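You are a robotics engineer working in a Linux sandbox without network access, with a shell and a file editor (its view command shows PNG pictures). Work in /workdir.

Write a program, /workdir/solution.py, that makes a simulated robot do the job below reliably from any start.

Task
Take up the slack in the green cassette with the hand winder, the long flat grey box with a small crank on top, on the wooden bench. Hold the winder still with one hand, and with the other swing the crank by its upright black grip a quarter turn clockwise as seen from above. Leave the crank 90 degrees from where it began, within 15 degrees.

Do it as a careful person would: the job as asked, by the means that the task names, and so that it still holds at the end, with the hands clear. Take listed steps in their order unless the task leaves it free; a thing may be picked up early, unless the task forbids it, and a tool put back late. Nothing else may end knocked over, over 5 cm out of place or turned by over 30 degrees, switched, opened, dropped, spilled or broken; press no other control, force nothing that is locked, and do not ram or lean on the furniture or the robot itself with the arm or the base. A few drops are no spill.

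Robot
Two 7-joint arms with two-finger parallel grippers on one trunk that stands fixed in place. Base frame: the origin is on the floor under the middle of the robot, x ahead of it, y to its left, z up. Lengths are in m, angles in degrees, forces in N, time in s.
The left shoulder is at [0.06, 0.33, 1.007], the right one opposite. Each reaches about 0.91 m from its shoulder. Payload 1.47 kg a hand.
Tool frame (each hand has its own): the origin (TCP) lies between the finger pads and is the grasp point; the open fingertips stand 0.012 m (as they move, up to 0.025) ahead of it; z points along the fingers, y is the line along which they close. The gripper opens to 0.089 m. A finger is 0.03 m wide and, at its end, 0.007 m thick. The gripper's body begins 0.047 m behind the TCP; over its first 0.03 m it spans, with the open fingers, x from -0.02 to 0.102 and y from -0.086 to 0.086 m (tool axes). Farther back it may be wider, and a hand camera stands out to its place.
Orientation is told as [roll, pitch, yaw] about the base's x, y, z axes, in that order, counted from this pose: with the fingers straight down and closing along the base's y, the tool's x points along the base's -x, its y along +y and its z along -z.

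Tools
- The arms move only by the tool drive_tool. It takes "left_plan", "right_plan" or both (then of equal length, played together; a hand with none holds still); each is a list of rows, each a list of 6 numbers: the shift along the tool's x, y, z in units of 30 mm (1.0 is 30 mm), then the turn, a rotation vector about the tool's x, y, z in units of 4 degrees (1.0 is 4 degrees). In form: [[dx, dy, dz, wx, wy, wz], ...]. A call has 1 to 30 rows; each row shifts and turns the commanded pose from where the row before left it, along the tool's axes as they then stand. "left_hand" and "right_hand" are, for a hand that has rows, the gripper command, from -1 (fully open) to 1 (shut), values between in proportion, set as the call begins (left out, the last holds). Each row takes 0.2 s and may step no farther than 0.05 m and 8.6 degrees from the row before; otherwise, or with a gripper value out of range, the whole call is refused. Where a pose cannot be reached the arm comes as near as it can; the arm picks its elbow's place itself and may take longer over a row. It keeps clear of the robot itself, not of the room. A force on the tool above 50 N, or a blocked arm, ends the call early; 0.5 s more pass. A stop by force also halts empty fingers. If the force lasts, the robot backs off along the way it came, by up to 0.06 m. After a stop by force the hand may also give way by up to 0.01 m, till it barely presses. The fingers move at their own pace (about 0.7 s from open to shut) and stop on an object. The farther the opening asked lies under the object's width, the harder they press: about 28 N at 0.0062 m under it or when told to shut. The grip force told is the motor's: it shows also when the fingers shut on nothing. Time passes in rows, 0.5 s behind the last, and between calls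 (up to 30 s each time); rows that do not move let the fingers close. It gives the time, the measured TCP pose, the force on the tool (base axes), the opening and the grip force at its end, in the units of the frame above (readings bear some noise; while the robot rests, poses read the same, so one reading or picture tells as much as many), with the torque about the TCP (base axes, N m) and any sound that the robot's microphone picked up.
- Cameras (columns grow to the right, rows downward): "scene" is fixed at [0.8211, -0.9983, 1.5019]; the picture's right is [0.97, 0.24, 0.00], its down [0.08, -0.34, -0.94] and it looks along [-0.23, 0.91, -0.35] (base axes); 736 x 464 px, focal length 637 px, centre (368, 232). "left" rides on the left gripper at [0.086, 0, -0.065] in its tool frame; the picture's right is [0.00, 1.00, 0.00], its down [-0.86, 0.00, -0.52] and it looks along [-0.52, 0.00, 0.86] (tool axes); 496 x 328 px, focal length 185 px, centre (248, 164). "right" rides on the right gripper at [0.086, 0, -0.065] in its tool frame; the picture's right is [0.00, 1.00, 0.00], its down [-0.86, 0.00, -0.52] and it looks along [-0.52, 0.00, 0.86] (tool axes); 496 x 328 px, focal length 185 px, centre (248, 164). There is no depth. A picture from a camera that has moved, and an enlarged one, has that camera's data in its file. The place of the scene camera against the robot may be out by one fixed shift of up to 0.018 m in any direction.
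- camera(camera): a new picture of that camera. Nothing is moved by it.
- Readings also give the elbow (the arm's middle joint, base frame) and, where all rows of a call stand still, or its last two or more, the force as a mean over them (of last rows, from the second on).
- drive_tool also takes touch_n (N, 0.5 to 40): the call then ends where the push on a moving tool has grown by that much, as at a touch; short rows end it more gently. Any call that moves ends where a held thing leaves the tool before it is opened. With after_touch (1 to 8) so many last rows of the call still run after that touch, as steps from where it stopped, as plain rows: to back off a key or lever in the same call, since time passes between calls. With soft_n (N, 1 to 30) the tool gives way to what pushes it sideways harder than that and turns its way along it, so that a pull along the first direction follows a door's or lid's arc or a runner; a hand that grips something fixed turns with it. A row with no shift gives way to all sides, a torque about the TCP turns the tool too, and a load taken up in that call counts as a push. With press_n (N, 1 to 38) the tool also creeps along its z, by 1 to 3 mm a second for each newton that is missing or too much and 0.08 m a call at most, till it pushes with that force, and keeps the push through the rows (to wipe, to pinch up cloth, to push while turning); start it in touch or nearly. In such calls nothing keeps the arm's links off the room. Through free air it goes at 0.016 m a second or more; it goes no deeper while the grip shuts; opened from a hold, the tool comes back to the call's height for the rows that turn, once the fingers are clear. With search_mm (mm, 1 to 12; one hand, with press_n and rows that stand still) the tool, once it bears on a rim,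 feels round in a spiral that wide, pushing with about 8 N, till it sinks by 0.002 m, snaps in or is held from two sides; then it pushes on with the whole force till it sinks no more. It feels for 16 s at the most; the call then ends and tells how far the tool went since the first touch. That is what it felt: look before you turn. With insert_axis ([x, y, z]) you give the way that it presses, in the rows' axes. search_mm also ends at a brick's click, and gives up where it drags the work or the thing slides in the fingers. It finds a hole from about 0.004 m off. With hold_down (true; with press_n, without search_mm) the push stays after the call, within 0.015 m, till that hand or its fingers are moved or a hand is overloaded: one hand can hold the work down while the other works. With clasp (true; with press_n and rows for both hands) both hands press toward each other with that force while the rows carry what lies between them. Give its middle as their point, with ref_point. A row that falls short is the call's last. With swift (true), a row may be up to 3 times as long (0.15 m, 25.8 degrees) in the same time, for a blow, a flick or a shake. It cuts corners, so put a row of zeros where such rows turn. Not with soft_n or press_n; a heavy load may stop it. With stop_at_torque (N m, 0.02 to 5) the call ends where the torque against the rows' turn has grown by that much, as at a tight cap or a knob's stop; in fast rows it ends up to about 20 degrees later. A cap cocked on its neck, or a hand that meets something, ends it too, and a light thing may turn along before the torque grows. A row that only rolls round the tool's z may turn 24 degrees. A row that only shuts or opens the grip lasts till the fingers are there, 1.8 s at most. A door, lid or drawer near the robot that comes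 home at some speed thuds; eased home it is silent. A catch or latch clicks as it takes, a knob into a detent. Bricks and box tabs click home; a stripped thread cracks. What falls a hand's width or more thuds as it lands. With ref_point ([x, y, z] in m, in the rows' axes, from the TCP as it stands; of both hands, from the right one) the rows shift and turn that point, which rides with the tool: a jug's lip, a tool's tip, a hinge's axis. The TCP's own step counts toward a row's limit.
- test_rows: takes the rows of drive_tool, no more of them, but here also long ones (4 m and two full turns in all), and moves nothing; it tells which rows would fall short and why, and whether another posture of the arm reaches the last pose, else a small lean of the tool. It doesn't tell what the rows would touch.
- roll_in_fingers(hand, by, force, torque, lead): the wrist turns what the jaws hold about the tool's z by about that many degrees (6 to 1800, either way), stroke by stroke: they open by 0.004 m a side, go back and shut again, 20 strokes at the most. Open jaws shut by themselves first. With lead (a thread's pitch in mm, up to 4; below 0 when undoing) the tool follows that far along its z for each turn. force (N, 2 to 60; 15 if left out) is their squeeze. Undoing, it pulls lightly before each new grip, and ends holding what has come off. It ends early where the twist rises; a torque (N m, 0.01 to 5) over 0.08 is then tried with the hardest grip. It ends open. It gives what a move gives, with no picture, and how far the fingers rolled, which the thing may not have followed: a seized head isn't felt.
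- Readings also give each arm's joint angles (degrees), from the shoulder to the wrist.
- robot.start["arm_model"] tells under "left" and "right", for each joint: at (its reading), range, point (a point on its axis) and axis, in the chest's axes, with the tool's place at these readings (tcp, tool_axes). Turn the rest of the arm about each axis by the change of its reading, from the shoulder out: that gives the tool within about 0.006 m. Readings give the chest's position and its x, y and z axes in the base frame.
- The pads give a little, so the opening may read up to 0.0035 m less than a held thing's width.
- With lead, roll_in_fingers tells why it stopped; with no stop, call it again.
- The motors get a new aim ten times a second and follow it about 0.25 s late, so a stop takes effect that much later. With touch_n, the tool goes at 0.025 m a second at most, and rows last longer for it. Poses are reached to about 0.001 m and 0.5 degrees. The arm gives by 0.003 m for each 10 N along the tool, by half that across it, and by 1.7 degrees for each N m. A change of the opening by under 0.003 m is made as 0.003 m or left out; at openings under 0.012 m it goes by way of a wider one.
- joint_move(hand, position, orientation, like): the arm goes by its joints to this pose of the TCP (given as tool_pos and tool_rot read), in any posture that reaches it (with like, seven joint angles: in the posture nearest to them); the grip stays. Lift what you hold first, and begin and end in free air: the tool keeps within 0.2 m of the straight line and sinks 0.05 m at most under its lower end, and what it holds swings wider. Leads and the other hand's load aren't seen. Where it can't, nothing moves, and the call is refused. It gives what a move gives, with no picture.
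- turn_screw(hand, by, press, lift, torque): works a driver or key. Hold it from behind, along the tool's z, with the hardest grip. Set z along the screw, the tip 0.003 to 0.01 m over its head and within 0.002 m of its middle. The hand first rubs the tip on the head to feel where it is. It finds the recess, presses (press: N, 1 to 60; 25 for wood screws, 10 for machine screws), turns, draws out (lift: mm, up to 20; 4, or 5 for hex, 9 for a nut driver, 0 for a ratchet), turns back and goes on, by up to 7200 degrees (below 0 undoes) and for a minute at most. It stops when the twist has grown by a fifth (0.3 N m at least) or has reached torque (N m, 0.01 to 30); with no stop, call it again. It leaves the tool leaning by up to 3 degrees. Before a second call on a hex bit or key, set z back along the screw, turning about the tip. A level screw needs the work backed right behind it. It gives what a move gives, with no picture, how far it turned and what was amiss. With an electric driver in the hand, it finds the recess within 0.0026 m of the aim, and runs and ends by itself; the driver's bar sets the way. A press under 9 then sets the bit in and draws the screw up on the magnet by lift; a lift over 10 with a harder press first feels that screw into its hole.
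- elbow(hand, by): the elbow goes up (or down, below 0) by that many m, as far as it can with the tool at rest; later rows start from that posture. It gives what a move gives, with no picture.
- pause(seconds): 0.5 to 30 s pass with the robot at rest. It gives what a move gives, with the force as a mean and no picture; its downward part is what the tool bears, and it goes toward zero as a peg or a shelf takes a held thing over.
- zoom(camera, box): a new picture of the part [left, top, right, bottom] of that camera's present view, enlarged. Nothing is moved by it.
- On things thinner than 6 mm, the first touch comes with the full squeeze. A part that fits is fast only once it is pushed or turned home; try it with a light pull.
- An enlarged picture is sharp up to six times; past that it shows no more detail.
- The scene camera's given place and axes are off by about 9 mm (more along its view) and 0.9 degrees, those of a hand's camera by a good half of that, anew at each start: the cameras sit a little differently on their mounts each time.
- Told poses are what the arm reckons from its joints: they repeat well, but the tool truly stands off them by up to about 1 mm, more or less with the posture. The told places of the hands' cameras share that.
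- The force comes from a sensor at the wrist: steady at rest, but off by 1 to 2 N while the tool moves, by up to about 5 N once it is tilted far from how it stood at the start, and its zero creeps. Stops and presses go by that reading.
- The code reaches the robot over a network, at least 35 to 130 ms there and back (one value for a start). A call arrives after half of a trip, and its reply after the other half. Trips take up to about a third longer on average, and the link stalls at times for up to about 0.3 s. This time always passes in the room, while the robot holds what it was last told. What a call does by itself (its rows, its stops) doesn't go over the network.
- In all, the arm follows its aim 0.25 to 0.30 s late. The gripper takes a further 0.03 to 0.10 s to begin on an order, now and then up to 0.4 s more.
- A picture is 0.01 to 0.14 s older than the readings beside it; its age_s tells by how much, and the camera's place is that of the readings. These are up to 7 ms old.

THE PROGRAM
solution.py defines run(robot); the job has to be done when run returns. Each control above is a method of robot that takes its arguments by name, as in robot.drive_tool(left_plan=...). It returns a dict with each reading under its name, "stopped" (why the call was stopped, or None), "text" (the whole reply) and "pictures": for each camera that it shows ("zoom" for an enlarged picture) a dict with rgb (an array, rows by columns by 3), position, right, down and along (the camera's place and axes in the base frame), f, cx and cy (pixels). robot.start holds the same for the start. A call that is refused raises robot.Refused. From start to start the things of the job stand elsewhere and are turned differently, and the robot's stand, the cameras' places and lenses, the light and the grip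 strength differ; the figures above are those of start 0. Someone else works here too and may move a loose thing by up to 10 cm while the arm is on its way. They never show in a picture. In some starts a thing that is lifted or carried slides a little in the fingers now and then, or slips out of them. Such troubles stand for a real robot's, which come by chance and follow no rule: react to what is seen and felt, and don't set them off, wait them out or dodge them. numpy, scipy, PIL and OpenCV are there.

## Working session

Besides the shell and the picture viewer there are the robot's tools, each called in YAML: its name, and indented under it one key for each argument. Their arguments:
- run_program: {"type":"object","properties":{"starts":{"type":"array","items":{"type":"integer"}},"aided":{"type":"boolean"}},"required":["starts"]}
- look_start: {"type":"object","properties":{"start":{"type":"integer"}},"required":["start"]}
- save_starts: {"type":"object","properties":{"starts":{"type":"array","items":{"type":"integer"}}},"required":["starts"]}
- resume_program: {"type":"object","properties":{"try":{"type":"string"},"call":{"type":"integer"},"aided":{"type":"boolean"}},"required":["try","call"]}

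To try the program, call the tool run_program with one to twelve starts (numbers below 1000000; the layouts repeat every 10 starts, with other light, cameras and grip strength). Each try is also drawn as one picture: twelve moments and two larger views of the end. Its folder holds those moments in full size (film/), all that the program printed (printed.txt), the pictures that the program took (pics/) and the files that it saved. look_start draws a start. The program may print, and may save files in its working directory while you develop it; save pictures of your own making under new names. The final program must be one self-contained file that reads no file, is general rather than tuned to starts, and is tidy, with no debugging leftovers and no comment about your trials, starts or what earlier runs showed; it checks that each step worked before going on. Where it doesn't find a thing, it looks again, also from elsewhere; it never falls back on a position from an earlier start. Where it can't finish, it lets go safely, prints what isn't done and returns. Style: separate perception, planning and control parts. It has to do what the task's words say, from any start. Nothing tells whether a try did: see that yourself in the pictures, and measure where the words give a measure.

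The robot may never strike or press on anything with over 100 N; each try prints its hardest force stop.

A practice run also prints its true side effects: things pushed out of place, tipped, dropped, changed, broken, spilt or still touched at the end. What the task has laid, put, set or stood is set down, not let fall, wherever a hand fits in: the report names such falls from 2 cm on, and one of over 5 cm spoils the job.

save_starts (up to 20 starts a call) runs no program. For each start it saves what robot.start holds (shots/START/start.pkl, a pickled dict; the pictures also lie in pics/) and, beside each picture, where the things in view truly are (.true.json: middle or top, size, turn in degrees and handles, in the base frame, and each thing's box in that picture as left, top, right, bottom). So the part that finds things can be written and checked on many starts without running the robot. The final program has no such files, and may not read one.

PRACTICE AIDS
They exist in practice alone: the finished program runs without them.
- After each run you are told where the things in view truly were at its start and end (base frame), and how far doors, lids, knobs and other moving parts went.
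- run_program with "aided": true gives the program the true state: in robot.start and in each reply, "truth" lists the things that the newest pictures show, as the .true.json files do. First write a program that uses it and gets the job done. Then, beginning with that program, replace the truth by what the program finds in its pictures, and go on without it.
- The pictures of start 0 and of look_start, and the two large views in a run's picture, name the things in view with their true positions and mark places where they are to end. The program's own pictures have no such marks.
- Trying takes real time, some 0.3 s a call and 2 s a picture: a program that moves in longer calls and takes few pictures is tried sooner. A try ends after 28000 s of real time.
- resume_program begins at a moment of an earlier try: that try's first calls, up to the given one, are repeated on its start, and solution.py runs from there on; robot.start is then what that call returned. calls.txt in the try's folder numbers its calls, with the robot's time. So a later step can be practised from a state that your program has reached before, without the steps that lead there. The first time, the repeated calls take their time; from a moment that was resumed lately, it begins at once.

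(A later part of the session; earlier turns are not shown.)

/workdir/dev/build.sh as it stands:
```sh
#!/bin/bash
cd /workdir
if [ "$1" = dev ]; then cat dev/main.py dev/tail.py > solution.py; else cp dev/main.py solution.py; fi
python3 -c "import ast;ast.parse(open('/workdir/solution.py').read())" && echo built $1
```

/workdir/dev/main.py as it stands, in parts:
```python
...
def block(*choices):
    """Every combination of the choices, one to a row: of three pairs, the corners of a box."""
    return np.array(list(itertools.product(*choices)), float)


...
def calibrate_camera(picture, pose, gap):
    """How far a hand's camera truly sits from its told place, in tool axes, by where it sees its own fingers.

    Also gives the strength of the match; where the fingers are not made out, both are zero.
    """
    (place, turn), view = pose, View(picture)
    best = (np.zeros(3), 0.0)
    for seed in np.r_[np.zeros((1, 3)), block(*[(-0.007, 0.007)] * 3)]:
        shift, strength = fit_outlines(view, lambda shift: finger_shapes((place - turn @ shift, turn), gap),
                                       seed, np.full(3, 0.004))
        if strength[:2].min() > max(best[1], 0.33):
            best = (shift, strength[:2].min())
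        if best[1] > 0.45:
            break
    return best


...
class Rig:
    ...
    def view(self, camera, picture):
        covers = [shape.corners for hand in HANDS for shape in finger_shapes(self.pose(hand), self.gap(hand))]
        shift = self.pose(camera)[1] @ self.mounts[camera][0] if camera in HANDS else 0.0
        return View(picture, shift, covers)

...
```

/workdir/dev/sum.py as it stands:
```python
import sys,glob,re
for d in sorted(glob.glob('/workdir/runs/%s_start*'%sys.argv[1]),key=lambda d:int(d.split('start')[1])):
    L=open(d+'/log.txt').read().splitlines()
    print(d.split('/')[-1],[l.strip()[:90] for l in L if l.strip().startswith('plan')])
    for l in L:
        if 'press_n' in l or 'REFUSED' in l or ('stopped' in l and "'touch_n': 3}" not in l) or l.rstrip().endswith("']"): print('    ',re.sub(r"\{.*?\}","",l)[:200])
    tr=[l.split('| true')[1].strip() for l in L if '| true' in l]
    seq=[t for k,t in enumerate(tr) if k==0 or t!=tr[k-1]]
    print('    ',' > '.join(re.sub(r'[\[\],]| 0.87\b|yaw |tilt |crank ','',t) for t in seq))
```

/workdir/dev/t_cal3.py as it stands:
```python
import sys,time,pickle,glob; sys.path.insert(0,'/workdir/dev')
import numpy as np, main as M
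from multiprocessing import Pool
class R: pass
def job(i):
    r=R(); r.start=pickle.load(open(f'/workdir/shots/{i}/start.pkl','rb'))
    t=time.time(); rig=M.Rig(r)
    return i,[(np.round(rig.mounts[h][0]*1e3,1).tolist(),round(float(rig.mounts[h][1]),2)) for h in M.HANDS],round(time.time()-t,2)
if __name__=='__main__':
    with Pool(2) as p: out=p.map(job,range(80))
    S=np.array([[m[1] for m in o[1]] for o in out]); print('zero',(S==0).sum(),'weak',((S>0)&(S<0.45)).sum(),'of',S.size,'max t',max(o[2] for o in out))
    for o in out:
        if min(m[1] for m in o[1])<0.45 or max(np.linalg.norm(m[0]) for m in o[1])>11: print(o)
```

```bash
cd /workdir && python3 - <<'EOF'
p='dev/main.py'
s=open(p).read()
old="""    for seed in np.r_[np.zeros((1, 3)), block(*[(-0.007, 0.007)] * 3)]:
"""
new="""    seeds = np.r_[np.zeros((1, 3)), block((-0.005, 0.005), (-0.005, 0.005), (0, -0.015, 0.015))]
    for seed in seeds @ view.axes @ turn:
"""
assert old in s
s=s.replace(old,new)
open(p,'w').write(s)
EOF
OMP_NUM_THREADS=1 python3 dev/t_cal3.py | head -12; dev/build.sh dev
```

```text
zero 9 weak 7 of 160 max t 0.64
(6, [([0.0, 0.0, 0.0], 0.0), ([1.0, -1.1, -4.5], 0.5)], 0.53)
(14, [([-0.9, -2.2, 1.2], 0.37), ([3.6, -1.0, 0.4], 0.48)], 0.53)
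(16, [([0.0, 0.0, 0.0], 0.0), ([0.2, 4.7, -1.3], 0.48)], 0.53)
(20, [([-10.4, 8.5, 8.7], 0.5), ([-3.8, 4.4, -4.0], 0.53)], 0.32)
(24, [([0.7, -3.9, 0.1], 0.43), ([2.5, -4.9, -7.7], 0.54)], 0.57)
(26, [([0.0, 0.0, 0.0], 0.0), ([0.9, 2.7, -12.0], 0.52)], 0.56)
(28, [([-5.3, -1.4, 7.9], 0.53), ([-9.3, 3.0, 12.2], 0.55)], 0.2)
(34, [([5.2, 0.1, -7.9], 0.37), ([2.8, 2.9, -3.2], 0.5)], 0.57)
(36, [([0.0, 0.0, 0.0], 0.0), ([0.6, 2.7, -1.4], 0.48)], 0.57)
(44, [([0.0, 0.0, 0.0], 0.0), ([-2.9, 1.4, 1.2], 0.52)], 0.53)
(46, [([0.0, 0.0, 0.0], 0.0), ([16.7, 0.2, -20.2], 0.5)], 0.64)
built dev
```

run_program:
  starts: [20,28,46,66,72,75]

```text
start 20: the program ran to its end; ended at 88 s after 47 calls; force stops 0; side effects: none; picture: runs/021_start20/film.png
truly, at the start (base frame, m): hand winder middle [0.753, 0.121, 0.87], turned -170.0 degrees; winder crank middle [0.653, 0.103, 0.908], turned to 0.0 degrees (shut 0.0, open 360.0)
truly, at the end (base frame, m): hand winder middle [0.753, 0.121, 0.87], turned -169.0 degrees; winder crank middle [0.67, 0.128, 0.908], turned to 88.2 degrees (shut 0.0, open 360.0); old mix cassette middle [0.802, 0.13, 0.891], turned -169.0 degrees; master cassette middle [0.73, -0.13, 0.856], turned -88.0 degrees; deck stop button middle [1.0, 0.088, 0.923], slid to -0.0 (shut 0.0, open 0.003); deck forward button middle [1.0, 0.126, 0.923], slid to -0.0 (shut 0.0, open 0.003); deck rewind button middle [1.0, 0.164, 0.923], slid to -0.0 (shut 0.0, open 0.003); deck power switch middle [1.035, 0.042, 0.926], slid to 0.0 (shut 0.0, open 0.014); tape bench first drawer middle [0.826, -0.025, 0.728], slid to 0.0 (shut 0.0, open 0.36); deck play button middle [1.0, 0.202, 0.923], slid to -0.0 (shut 0.0, open 0.003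); deck level knob middle [1.078, 0.035, 0.929], turned to 135.0 degrees (shut 0.0, open 270.0); deck record button middle [1.0, 0.24, 0.923], slid to -0.0 (shut 0.0, open 0.003); cassette deck middle [1.07, 0.13, 0.893], turned -90.0 degrees; deck lid middle [1.105, 0.175, 0.94], turned to -0.0 degrees (shut 0.0, open 100.0); tape duplicator middle [1.083, -0.24, 0.895], turned -90.0 degrees
truly, parts that move: winder crank turns from 0 (shut) to 360 (open) degrees: 0 at the start, -1.5 to 88.2 on the way, 88.2 at the end; deck stop button slides from 0 (shut) to 3 (open) mm: -0 at the start, -0 to -0 on the way, -0 at the end; deck forward button slides from 0 (shut) to 3 (open) mm: -0 at the start, -0 to -0 on the way, -0 at the end; deck rewind button slides from 0 (shut) to 3 (open) mm: -0 at the start, -0 to -0 on the way, -0 at the end; deck play button slides from 0 (shut) to 3 (open) mm: -0 at the start, -0 to -0 on the way, -0 at the end; deck record button slides from 0 (shut) to 3 (open) mm: -0 at the start, -0 to -0 on the way, -0 at the end; tape bench first drawer slides from 0 (shut) to 360 (open) mm: 0 at the start, 0 to 0 on the way, 0 at the end; deck lid turns from 0 (shut) to 100 (open) degrees: -0 at the start, -0 to -0 on the way, -0 at the end
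Done: the crank stands 90 degrees clockwise of where it began.

start 28: the program ran to its end; ended at 82 s after 44 calls; force stops 0; side effects: none; picture: runs/021_start28/film.png
truly, at the start (base frame, m): hand winder middle [0.79, 0.241, 0.87], turned -99.0 degrees; winder crank middle [0.774, 0.14, 0.908], turned to 0.0 degrees (shut 0.0, open 360.0)
truly, at the end (base frame, m): hand winder middle [0.79, 0.241, 0.87], turned -99.0 degrees; winder crank middle [0.756, 0.165, 0.908], turned to 88.2 degrees (shut 0.0, open 360.0); old mix cassette middle [0.798, 0.29, 0.891], turned -99.0 degrees; deck record button middle [1.0, 0.29, 0.923], slid to -0.0 (shut 0.0, open 0.003); deck play button middle [1.0, 0.252, 0.923], slid to -0.0 (shut 0.0, open 0.003); deck rewind button middle [1.0, 0.214, 0.923], slid to -0.0 (shut 0.0, open 0.003); deck forward button middle [1.0, 0.176, 0.923], slid to -0.0 (shut 0.0, open 0.003); deck stop button middle [1.0, 0.138, 0.923], slid to -0.0 (shut 0.0, open 0.003); master cassette middle [0.73, -0.08, 0.856], turned -88.0 degrees; deck lid middle [1.105, 0.225, 0.94], turned to -0.0 degrees (shut 0.0, open 100.0); deck power switch middle [1.035, 0.092, 0.926], slid to 0.0 (shut 0.0, open 0.014); cassette deck middle [1.07, 0.18, 0.893], turned -90.0 degrees; deck level knob middle [1.078, 0.085, 0.929], turned to 135.0 degrees (shut 0.0, open 270.0); tape bench first drawer middle [0.826, 0.025, 0.728], slid to 0.0 (shut 0.0, open 0.36); blank cassette middle [0.74, -0.21, 0.856], turned -88.0 degrees
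truly, parts that move: winder crank turns from 0 (shut) to 360 (open) degrees: 0 at the start, 0 to 88.2 on the way, 88.2 at the end; deck forward button slides from 0 (shut) to 3 (open) mm: -0 at the start, -0 to -0 on the way, -0 at the end; deck rewind button slides from 0 (shut) to 3 (open) mm: -0 at the start, -0 to -0 on the way, -0 at the end; deck stop button slides from 0 (shut) to 3 (open) mm: -0 at the start, -0 to -0 on the way, -0 at the end; deck play button slides from 0 (shut) to 3 (open) mm: -0 at the start, -0 to -0 on the way, -0 at the end; deck record button slides from 0 (shut) to 3 (open) mm: -0 at the start, -0 to -0 on the way, -0 at the end; tape bench first drawer slides from 0 (shut) to 360 (open) mm: 0 at the start, 0 to 0 on the way, 0 at the end; deck level knob turns from 0 (shut) to 270 (open) degrees: 135 at the start, 135 to 135 on the way, 135 at the end
Done: the crank stands 90 degrees clockwise of where it began.

start 46: the program ran to its end; ended at 91 s after 45 calls; force stops 0; side effects: none; picture: runs/021_start46/film.png
truly, at the start (base frame, m): hand winder middle [0.811, -0.058, 0.87], turned -158.0 degrees; winder crank middle [0.716, -0.096, 0.908], turned to -0.0 degrees (shut 0.0, open 360.0); blank cassette middle [0.481, -0.353, 0.856], turned -133.0 degrees
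truly, at the end (base frame, m): hand winder middle [0.811, -0.058, 0.87], turned -158.0 degrees; winder crank middle [0.727, -0.067, 0.908], turned to 87.3 degrees (shut 0.0, open 360.0); old mix cassette middle [0.857, -0.039, 0.891], turned -158.0 degrees; master cassette middle [0.566, -0.254, 0.856], turned -133.0 degrees; deck record button middle [1.018, -0.183, 0.923], slid to -0.0 (shut 0.0, open 0.003); deck play button middle [0.991, -0.21, 0.923], slid to -0.0 (shut 0.0, open 0.003); deck rewind button middle [0.965, -0.237, 0.923], slid to -0.0 (shut 0.0, open 0.003); deck stop button middle [0.911, -0.291, 0.923], slid to -0.0 (shut 0.0, open 0.003); deck forward button middle [0.938, -0.264, 0.923], slid to -0.0 (shut 0.0, open 0.003); tape bench first drawer middle [0.708, -0.248, 0.728], slid to 0.0 (shut 0.0, open 0.36); deck power switch middle [0.903, -0.348, 0.926], slid to 0.0 (shut 0.0, open 0.014); blank cassette middle [0.481, -0.353, 0.856], turned -133.0 degrees; deck level knob middle [0.929, -0.384, 0.929], turned to 135.0 degrees (shut 0.0, open 270.0); cassette deck middle [0.99, -0.311, 0.893], turned -135.0 degrees; duplicator power switch middle [0.777, -0.456, 0.931], slid to 0.0 (shut 0.0, open 0.014); deck lid middle [1.047, -0.304, 0.94], turned to -0.0 degrees (shut 0.0, open 100.0)
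truly, parts that move: winder crank turns from 0 (shut) to 360 (open) degrees: -0 at the start, -0 to 87.3 on the way, 87.3 at the end; deck stop button slides from 0 (shut) to 3 (open) mm: -0 at the start, -0 to -0 on the way, -0 at the end; deck forward button slides from 0 (shut) to 3 (open) mm: -0 at the start, -0 to -0 on the way, -0 at the end; deck rewind button slides from 0 (shut) to 3 (open) mm: -0 at the start, -0 to -0 on the way, -0 at the end; deck play button slides from 0 (shut) to 3 (open) mm: -0 at the start, -0 to -0 on the way, -0 at the end; deck power switch slides from 0 (shut) to 14 (open) mm: 0 at the start, 0 to 0 on the way, 0 at the end; deck record button slides from 0 (shut) to 3 (open) mm: -0 at the start, -0 to -0 on the way, -0 at the end; deck level knob turns from 0 (shut) to 270 (open) degrees: 135 at the start, 135 to 135 on the way, 135 at the end
Done: the crank stands 90 degrees clockwise of where it began.

start 66: the program ran to its end; ended at 87 s after 44 calls; force stops 0; side effects: none; picture: runs/021_start66/film.png
truly, at the start (base frame, m): hand winder middle [0.811, -0.058, 0.87], turned -158.0 degrees; winder crank middle [0.716, -0.096, 0.908], turned to -0.0 degrees (shut 0.0, open 360.0); blank cassette middle [0.481, -0.353, 0.856], turned -133.0 degrees
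truly, at the end (base frame, m): hand winder middle [0.81, -0.057, 0.87], turned -158.0 degrees; winder crank middle [0.727, -0.067, 0.908], turned to 86.8 degrees (shut 0.0, open 360.0); old mix cassette middle [0.857, -0.039, 0.891], turned -158.0 degrees; master cassette middle [0.566, -0.254, 0.856], turned -133.0 degrees; deck record button middle [1.018, -0.183, 0.923], slid to -0.0 (shut 0.0, open 0.003); deck play button middle [0.991, -0.21, 0.923], slid to -0.0 (shut 0.0, open 0.003); deck rewind button middle [0.965, -0.237, 0.923], slid to -0.0 (shut 0.0, open 0.003); deck stop button middle [0.911, -0.291, 0.923], slid to -0.0 (shut 0.0, open 0.003); deck forward button middle [0.938, -0.264, 0.923], slid to -0.0 (shut 0.0, open 0.003); tape bench first drawer middle [0.708, -0.248, 0.728], slid to 0.0 (shut 0.0, open 0.36); blank cassette middle [0.481, -0.353, 0.856], turned -133.0 degrees; cassette deck middle [0.99, -0.311, 0.893], turned -135.0 degrees; deck lid middle [1.047, -0.304, 0.94], turned to -0.0 degrees (shut 0.0, open 100.0)
truly, parts that move: winder crank turns from 0 (shut) to 360 (open) degrees: -0 at the start, -0 to 86.8 on the way, 86.8 at the end; deck forward button slides from 0 (shut) to 3 (open) mm: -0 at the start, -0 to -0 on the way, -0 at the end; deck rewind button slides from 0 (shut) to 3 (open) mm: -0 at the start, -0 to -0 on the way, -0 at the end; deck stop button slides from 0 (shut) to 3 (open) mm: -0 at the start, -0 to -0 on the way, -0 at the end; deck play button slides from 0 (shut) to 3 (open) mm: -0 at the start, -0 to -0 on the way, -0 at the end; deck record button slides from 0 (shut) to 3 (open) mm: -0 at the start, -0 to -0 on the way, -0 at the end; deck power switch slides from 0 (shut) to 14 (open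) mm: 0 at the start, 0 to 0 on the way, 0 at the end; deck level knob turns from 0 (shut) to 270 (open) degrees: 135 at the start, 135 to 135 on the way, 135 at the end
Done: the crank stands 89 degrees clockwise of where it began.

start 72: the program ran to its end; ended at 89 s after 45 calls; force stops 0; side effects: none; picture: runs/021_start72/film.png
truly, at the start (base frame, m): hand winder middle [0.717, 0.089, 0.87], turned -97.0 degrees; winder crank middle [0.705, -0.012, 0.908], turned to 0.0 degrees (shut 0.0, open 360.0)
truly, at the end (base frame, m): hand winder middle [0.717, 0.089, 0.87], turned -97.0 degrees; winder crank middle [0.685, 0.012, 0.908], turned to 89.1 degrees (shut 0.0, open 360.0); old mix cassette middle [0.723, 0.139, 0.891], turned -97.0 degrees; master cassette middle [0.73, -0.13, 0.856], turned -88.0 degrees; blank cassette middle [0.74, -0.26, 0.856], turned -88.0 degrees; cassette deck middle [1.07, 0.13, 0.893], turned -90.0 degrees; tape bench first drawer middle [0.826, -0.025, 0.728], slid to 0.0 (shut 0.0, open 0.36)
truly, parts that move: winder crank turns from 0 (shut) to 360 (open) degrees: 0 at the start, -0.1 to 89.1 on the way, 89.1 at the end; deck stop button slides from 0 (shut) to 3 (open) mm: -0 at the start, -0 to -0 on the way, -0 at the end; deck forward button slides from 0 (shut) to 3 (open) mm: -0 at the start, -0 to -0 on the way, -0 at the end; deck rewind button slides from 0 (shut) to 3 (open) mm: -0 at the start, -0 to -0 on the way, -0 at the end; deck play button slides from 0 (shut) to 3 (open) mm: -0 at the start, -0 to -0 on the way, -0 at the end; tape bench first drawer slides from 0 (shut) to 360 (open) mm: 0 at the start, 0 to 0 on the way, 0 at the end; deck record button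 slides from 0 (shut) to 3 (open) mm: -0 at the start, -0 to -0 on the way, -0 at the end; deck level knob turns from 0 (shut) to 270 (open) degrees: 135 at the start, 135 to 135 on the way, 135 at the end
Done: the crank stands 92 degrees clockwise of where it began.

start 75: the program ran to its end; ended at 88 s after 45 calls; force stops 0; side effects: none; picture: runs/021_start75/film.png
truly, at the start (base frame, m): hand winder middle [0.855, -0.016, 0.87], turned -94.0 degrees; winder crank middle [0.847, -0.118, 0.908], turned to 0.0 degrees (shut 0.0, open 360.0)
truly, at the end (base frame, m): hand winder middle [0.855, -0.016, 0.87], turned -94.0 degrees; winder crank middle [0.827, -0.095, 0.908], turned to 88.0 degrees (shut 0.0, open 360.0); old mix cassette middle [0.859, 0.034, 0.891], turned -94.0 degrees; master cassette middle [0.73, -0.13, 0.856], turned -88.0 degrees; deck stop button middle [1.0, 0.088, 0.923], slid to -0.0 (shut 0.0, open 0.003); deck forward button middle [1.0, 0.126, 0.923], slid to -0.0 (shut 0.0, open 0.003); deck rewind button middle [1.0, 0.164, 0.923], slid to -0.0 (shut 0.0, open 0.003); blank cassette middle [0.74, -0.26, 0.856], turned -88.0 degrees; deck power switch middle [1.035, 0.042, 0.926], slid to 0.0 (shut 0.0, open 0.014); duplicator power switch middle [1.022, -0.123, 0.931], slid to 0.0 (shut 0.0, open 0.014); deck play button middle [1.0, 0.202, 0.923], slid to -0.0 (shut 0.0, open 0.003); deck record button middle [1.0, 0.24, 0.923], slid to -0.0 (shut 0.0, open 0.003); deck level knob middle [1.078, 0.035, 0.929], turned to 135.0 degrees (shut 0.0, open 270.0); tape bench first drawer middle [0.826, -0.025, 0.728], slid to 0.0 (shut 0.0, open 0.36); cassette deck middle [1.07, 0.13, 0.893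], turned -90.0 degrees; deck lid middle [1.105, 0.175, 0.94], turned to -0.0 degrees (shut 0.0, open 100.0)
truly, parts that move: winder crank turns from 0 (shut) to 360 (open) degrees: 0 at the start, -1.6 to 88 on the way, 88 at the end; deck stop button slides from 0 (shut) to 3 (open) mm: -0 at the start, -0 to -0 on the way, -0 at the end; duplicator power switch slides from 0 (shut) to 14 (open) mm: 0 at the start, 0 to 0 on the way, 0 at the end; deck forward button slides from 0 (shut) to 3 (open) mm: -0 at the start, -0 to -0 on the way, -0 at the end; deck power switch slides from 0 (shut) to 14 (open) mm: 0 at the start, 0 to 0 on the way, 0 at the end; deck rewind button slides from 0 (shut) to 3 (open) mm: -0 at the start, -0 to -0 on the way, -0 at the end; deck level knob turns from 0 (shut) to 270 (open) degrees: 135 at the start, 135 to 135 on the way, 135 at the end; deck play button slides from 0 (shut) to 3 (open) mm: -0 at the start, -0 to -0 on the way, -0 at the end
Done: the crank stands 91 degrees clockwise of where it began.
```

```bash
cd /workdir && python3 dev/sum.py 021 | cut -c1-220; cat runs/021_start20/log.txt | cut -c1-230
```

```text
021_start20 ['plan 2.54 right [-0.03, 0.042, -130.583, 64.0] [-186.1   30. ] bench [ 0.651  0.302  0.851']
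     20 t41.6 drive_tool right 6  pos [0.7803, 0.0669, 0.9147] gap 0.0 FL [-0.2, 0.0, -0.2] FR [-1.0, 1.0, 21.6]  
     45 t85.1 drive_tool right 6  pos [0.7808, 0.0671, 0.9153] gap 0.0 FL [0.2, -0.1, -0.2] FR [-2.5, -1.2, 5.8]  
     
021_start28 ['plan 1.01 left [-0.05, 0.042, -264.687, 25.0] [-214.8   48. ] bench [ 0.649  0.347  0.85  ']
     16 t35.6 drive_tool left 6  pos [0.8404, 0.2842, 0.9191] gap 0.0 FL [3.3, 0.2, 20.8] FR [-1.1, 0.0, 1.0]  
     42 t79.4 drive_tool left 6  pos [0.8412, 0.2841, 0.919] gap 0.0 FL [-0.5, -0.7, 5.5] FR [-1.0, 0.1, 1.5]  
     
021_start46 ['plan 2.02 left [-0.05, -0.042, -255.265, 50.0] [-158.7   40. ] bench [  0.812   0.106   0.']
     18 t44.7 drive_tool left 6  pos [0.8348, 0.0092, 0.9182] gap 0.0 FL [0.4, -5.1, 19.5] FR [0.9, -0.2, -0.9]  
     43 t88.1 drive_tool left 6  pos [0.8353, 0.0092, 0.9185] gap 0.0 FL [-3.6, -0.2, 6.2] FR [1.4, 0.5, -0.7]  
     
021_start66 ['plan 2.02 left [-0.05, -0.042, -255.314, 50.0] [-158.8   40. ] bench [  0.813   0.106   0.']
     16 t41.1 drive_tool left 6  pos [0.8334, 0.0094, 0.9183] gap 0.0 FL [2.4, -5.2, 20.5] FR [0.9, -0.1, 0.6]  
     42 t84.2 drive_tool left 6  pos [0.8341, 0.0094, 0.9185] gap 0.0 FL [-2.3, 0.0, 5.8] FR [1.0, 0.0, 0.6]  
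     
021_start72 ['plan 1.03 left [-0.05, 0.042, -278.539, 25.0] [-211.2   40. ] bench [ 0.651  0.296  0.851 ']
     16 t37.6 drive_tool left 6  pos [0.7664, 0.132, 0.9212] gap 0.0 FL [0.6, -0.1, 22.2] FR [0.5, 0.8, 2.0]  
     43 t87.0 drive_tool left 6  pos [0.7671, 0.1318, 0.9212] gap 0.0 FL [-2.3, 0.0, 5.2] FR [0.4, 0.9, 1.2]  
     
021_start75 ['plan 1.59 left [-0.03, -0.042, -318.035, 50.0] [-248.9   40. ] bench [ 0.648  0.299  0.85 ']
     17 t41.4 drive_tool left 6  pos [0.8067, 0.03, 0.9168] gap 0.0 FL [-0.4, -3.4, 20.7] FR [-1.4, -0.9, -0.7]  
     43 t85.8 drive_tool left 6  pos [0.8076, 0.0296, 0.9172] gap 0.0 FL [-1.3, -0.6, 5.8] FR [-1.4, -0.9, -0.9]  
     
1 t5.6 joint_move right 0 {} pos [0.4482, -0.0407, 1.223] gap 0.0888 FL [-0.1, -0.2, -0.1] FR [0.0, -0.3, 0.2]  
2 t7.1 joint_move right 0 {} pos [0.5461, 0.0151, 1.187] gap 0.0888 FL [0.4, 0.0, -0.2] FR [0.2, 0.2, 0.5]  
3 t8.6 joint_move right 0 {} pos [0.6316, 0.0658, 1.1411] gap 0.0888 FL [0.1, -0.3, -0.1] FR [0.7, 0.1, 0.4]  
4 t10.0 joint_move right 0 {} pos [0.7091, 0.0972, 1.0861] gap 0.0888 FL [0.2, 0.0, -0.2] FR [0.0, 0.0, 0.2]  
5 camera right
    state [0.753, 0.1207, 0.8857, 190.1571, 1.5528] turned 0.0
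6 t17.4 drive_tool left 4 {'left_hand': 0.21} pos [0.3456, 0.1833, 1.2653] gap 0.0348 FL [0.0, -0.3, -0.1] FR [0.0, -0.1, 0.3]  
7 t19.6 joint_move right 0 {} pos [0.6988, 0.1264, 1.0808] gap 0.0888 FL [0.1, -0.2, 0.1] FR [-0.1, -0.4, 0.1]  
8 t20.9 joint_move right 0 {} pos [0.71, 0.1298, 1.0867] gap 0.0888 FL [-0.2, 0.1, 0.0] FR [0.2, -0.6, 0.4]  
9 t22.2 joint_move right 0 {} pos [0.741, 0.1028, 1.0907] gap 0.0888 FL [-0.2, -0.2, 0.1] FR [0.0, 0.1, 0.3]  
10 t23.5 joint_move right 0 {} pos [0.7672, 0.0456, 0.9945] gap 0.0888 FL [0.2, -0.1, 0.0] FR [-0.3, 0.0, 0.4]  
11 t25.5 joint_move left 0 {} pos [0.3102, 0.0529, 1.2006] gap 0.0348 FL [-0.1, -0.4, 0.0] FR [-0.1, -0.3, 0.9]  
12 t27.9 joint_move left 0 {} pos [0.4123, 0.086, 1.1139] gap 0.0348 FL [0.2, -0.2, 0.0] FR [-0.2, -0.1, 0.8]  
13 t29.9 joint_move left 0 {} pos [0.513, 0.1214, 1.0532] gap 0.0348 FL [0.2, 0.3, 0.1] FR [-0.3, 0.0, 0.5]  
14 t31.6 joint_move left 0 {} pos [0.6037, 0.0899, 1.0511] gap 0.0348 FL [-0.1, -0.4, -0.3] FR [-0.1, -0.2, 1.0]  
    plan 2.54 right [-0.03, 0.042, -130.583, 64.0] [-186.1   30. ] bench [ 0.651  0.302  0.851 -1.543]
15 camera right
    state [0.7524, 0.1207, 0.8872, 190.0047, 1.5528] turned 0.0
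16 t35.5 drive_tool right 8 {'touch_n': 6, 'right_hand': 1.0} pos [0.7786, 0.0689, 0.9425] gap 0.0 FL [-0.1, -0.2, -0.1] FR [-0.1, -0.5, 0.8]  
17 camera right
    state [0.7529, 0.1205, 0.887, 190.0014, 1.5529] turned 0.0
18 t37.6 drive_tool right 3 {'touch_n': 6, 'right_hand': 1.0} pos [0.7805, 0.0674, 0.9247] gap 0.0 FL [0.0, -0.3, 0.0] FR [0.1, -0.2, 0.6]  
19 t39.8 drive_tool right 9 {'touch_n': 3} pos [0.7807, 0.0679, 0.9155] gap 0.0 FL [-0.2, 0.0, -0.1] FR [-0.3, -0.1, 1.7] stopped in row 8 (right hand): the force on the tool changed by as much as was asked; the commanded pose now
20 t41.6 drive_tool right 6 {'press_n': 24.0, 'insert_axis': [-0.98, -0.0, 0.21], 'hold_down': True} pos [0.7803, 0.0669, 0.9147] gap 0.0 FL [-0.2, 0.0, -0.2] FR [-1.0, 1.0, 21.6]  
        TEXT time_s: 41.6 / left_tool_pos: [0.6028, 0.0898, 1.052] / left_tool_rot: [0.1, 29.9, -160.8] / left_force: [-0.2, 0.0, -0.2] / left_mean force: [-0.2, -0.09, -0.07] / left_moment: [0.02, -0.04, -0.01] / left_finger_gap:
21 camera right
    state [0.7527, 0.1208, 0.8866, 189.855, 1.5529] turned 0.0
22 camera left
    state [0.7526, 0.1199, 0.8827, 189.6726, -1.3275] turned 0.0
23 t47.0 drive_tool left 10 {'touch_n': 6} pos [0.6105, 0.0901, 0.9749] gap 0.0348 FL [-0.1, -0.5, 0.0] FR [0.5, 2.2, 22.8]  
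24 camera left
    state [0.7525, 0.1197, 0.8822, 189.7943, -0.8582] turned 0.0
25 t50.2 drive_tool left 6 {'touch_n': 6} pos [0.6315, 0.0979, 0.937] gap 0.0348 FL [0.0, -0.1, 0.1] FR [0.4, 2.0, 23.3]  
26 camera left
    state [0.753, 0.1197, 0.8815, 190.0369, 0.0076] turned 0.9
27 t52.9 drive_tool left 4 {'left_hand': 0.7} pos [0.6321, 0.0976, 0.9366] gap 0.0161 FL [1.7, -0.2, 0.2] FR [0.2, 1.9, 23.1]  
28 t55.5 drive_tool left 10 {'touch_n': 30} pos [0.6322, 0.1191, 0.9365] gap 0.0161 FL [-1.6, 0.0, -0.1] FR [0.9, 1.9, 23.0]  
29 t57.1 drive_tool left 4 {'left_hand': 0.21} pos [0.6335, 0.1196, 0.9361] gap 0.0352 FL [-0.1, 0.0, -0.2] FR [0.3, 1.9, 23.0]  
30 camera left
    state [0.7522, 0.1197, 0.8819, 190.3251, 29.017] turned 29.9
31 t60.1 drive_tool left 7 {'touch_n': 6} pos [0.6327, 0.1153, 0.9354] gap 0.0352 FL [-0.1, 0.0, 0.2] FR [0.2, 2.1, 22.8]  
32 camera left
    state [0.7527, 0.1191, 0.8817, 190.1221, 29.3592] turned 30.2
33 t62.5 drive_tool left 4 {'left_hand': 0.7} pos [0.6328, 0.1158, 0.9355] gap 0.0161 FL [1.7, -0.6, -0.1] FR [-0.2, 1.8, 23.1]  
34 t66.1 drive_tool left 11 {'touch_n': 30} pos [0.6435, 0.1354, 0.9355] gap 0.0161 FL [-4.2, -0.3, 0.1] FR [0.5, 1.8, 23.0]  
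35 t68.2 drive_tool left 4 {'left_hand': 0.21} pos [0.6438, 0.1351, 0.9354] gap 0.0352 FL [0.2, 0.1, -0.1] FR [0.1, 1.5, 23.1]  
36 camera left
    state [0.7516, 0.1189, 0.8821, 190.3337, 60.0862] turned 60.9
37 t71.3 drive_tool left 7 {'touch_n': 6} pos [0.644, 0.1327, 0.9357] gap 0.0352 FL [-0.1, -0.2, -0.1] FR [0.3, 1.5, 22.8]  
38 camera left
    state [0.7519, 0.1187, 0.8822, 190.1368, 60.6433] turned 61.5
39 t74.3 drive_tool left 4 {'left_hand': 0.7} pos [0.644, 0.1333, 0.935] gap 0.0161 FL [-1.5, -0.8, -0.1] FR [0.1, 1.6, 23.1]  
40 t77.0 drive_tool left 10 {'touch_n': 30} pos [0.6614, 0.1442, 0.9351] gap 0.0161 FL [-2.0, 1.5, 0.2] FR [-0.4, 1.0, 23.4]  
41 t78.8 drive_tool left 4 {'left_hand': 0.21} pos [0.6612, 0.1439, 0.9359] gap 0.0352 FL [-0.3, 0.0, -0.2] FR [0.2, 1.5, 22.9]  
42 camera left
    state [0.7511, 0.1193, 0.8832, 190.0661, 91.0915] turned 91.9
43 t80.9 drive_tool left 4 {'left_hand': 0.21} pos [0.6612, 0.1438, 0.9359] gap 0.0352 FL [-0.1, -0.1, -0.1] FR [0.0, 1.6, 23.0]  
44 t83.3 drive_tool left 9 {} pos [0.6397, 0.1479, 1.0519] gap 0.0352 FL [-0.2, -0.1, -0.2] FR [0.1, 1.6, 22.9]  
45 t85.1 drive_tool right 6 {'press_n': 3.0, 'insert_axis': [-0.99, -0.02, 0.17]} pos [0.7808, 0.0671, 0.9153] gap 0.0 FL [0.2, -0.1, -0.2] FR [-2.5, -1.2, 5.8]  
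        TEXT time_s: 85.1 / left_tool_pos: [0.6399, 0.1479, 1.0519] / left_tool_rot: [0.2, 30.1, 170.4] / left_force: [0.2, -0.1, -0.2] / left_mean force: [0.05, -0.07, -0.15] / left_moment: [0.02, 0.01, 0.0] / left_finger_gap: 0.
46 t87.5 drive_tool right 8 {} pos [0.7604, 0.0329, 1.0096] gap 0.0 FL [0.0, -0.2, 0.0] FR [-0.5, -0.3, 0.4]  
47 camera left
    state [0.7518, 0.1198, 0.8843, 189.9785, 89.3415] turned 90.2
```

```bash
cd /workdir && awk 'length>120' dev/main.py; python3 -m pyflakes dev/main.py 2>&1 | head; python3 - <<'EOF'
import ast,re,collections
s=open('/workdir/dev/main.py').read(); t=ast.parse(s)
names=set()
for n in ast.walk(t):
    if isinstance(n,(ast.FunctionDef,ast.ClassDef)): names.add(n.name)
    if isinstance(n,ast.Name) and isinstance(n.ctx,ast.Store): names.add(n.id)
    if isinstance(n,ast.Attribute) and isinstance(n.ctx,ast.Store): names.add(n.attr)
print([n for n in names if len(re.findall(r'\b'+n+r'\b',s))<2])
EOF
```

```text
python3.13: No module named pyflakes
['CRANK_ARM', 'CASSETTE']
```

```bash
cd /workdir && dev/build.sh final && cmp solution.py dev/main.py && grep -nE "open\(|pickle|truth|import " solution.py; grep -n "#" solution.py | grep -v -- "-----" | cut -c1-150
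```

```text
built final
10:import itertools
11:from collections import namedtuple
13:import cv2
14:import numpy as np
15:from scipy import ndimage
16:from scipy.optimize import minimize
17:from scipy.spatial.distance import cdist
18:from scipy.spatial.transform import Rotation
20:# The job
28:# The winder, from the middle of its top face, with x toward the crank
41:# The room, as boxes from the bench top's front left corner, with x toward the bench's back
46:# The robot
53:HEEL = np.array([-0.015, 0.0, 0.0245])  # the edge of the shut fingertips that is lowest when the tool leans
55:LINK_BALLS = np.array([  # last joint before it, x, outward, z, radius: from the shoulder, all joints at zero
66:# Geometry
114:# Perception
120:# A convex solid, and the colour by which it differs from what lies round it (None: it only hides things)
399:# Planning
402:# hold: x, y, heading (on the winder) and tilt; grip: middle heading (on the winder) and tilt; ready: joint angles
685:# Control
```

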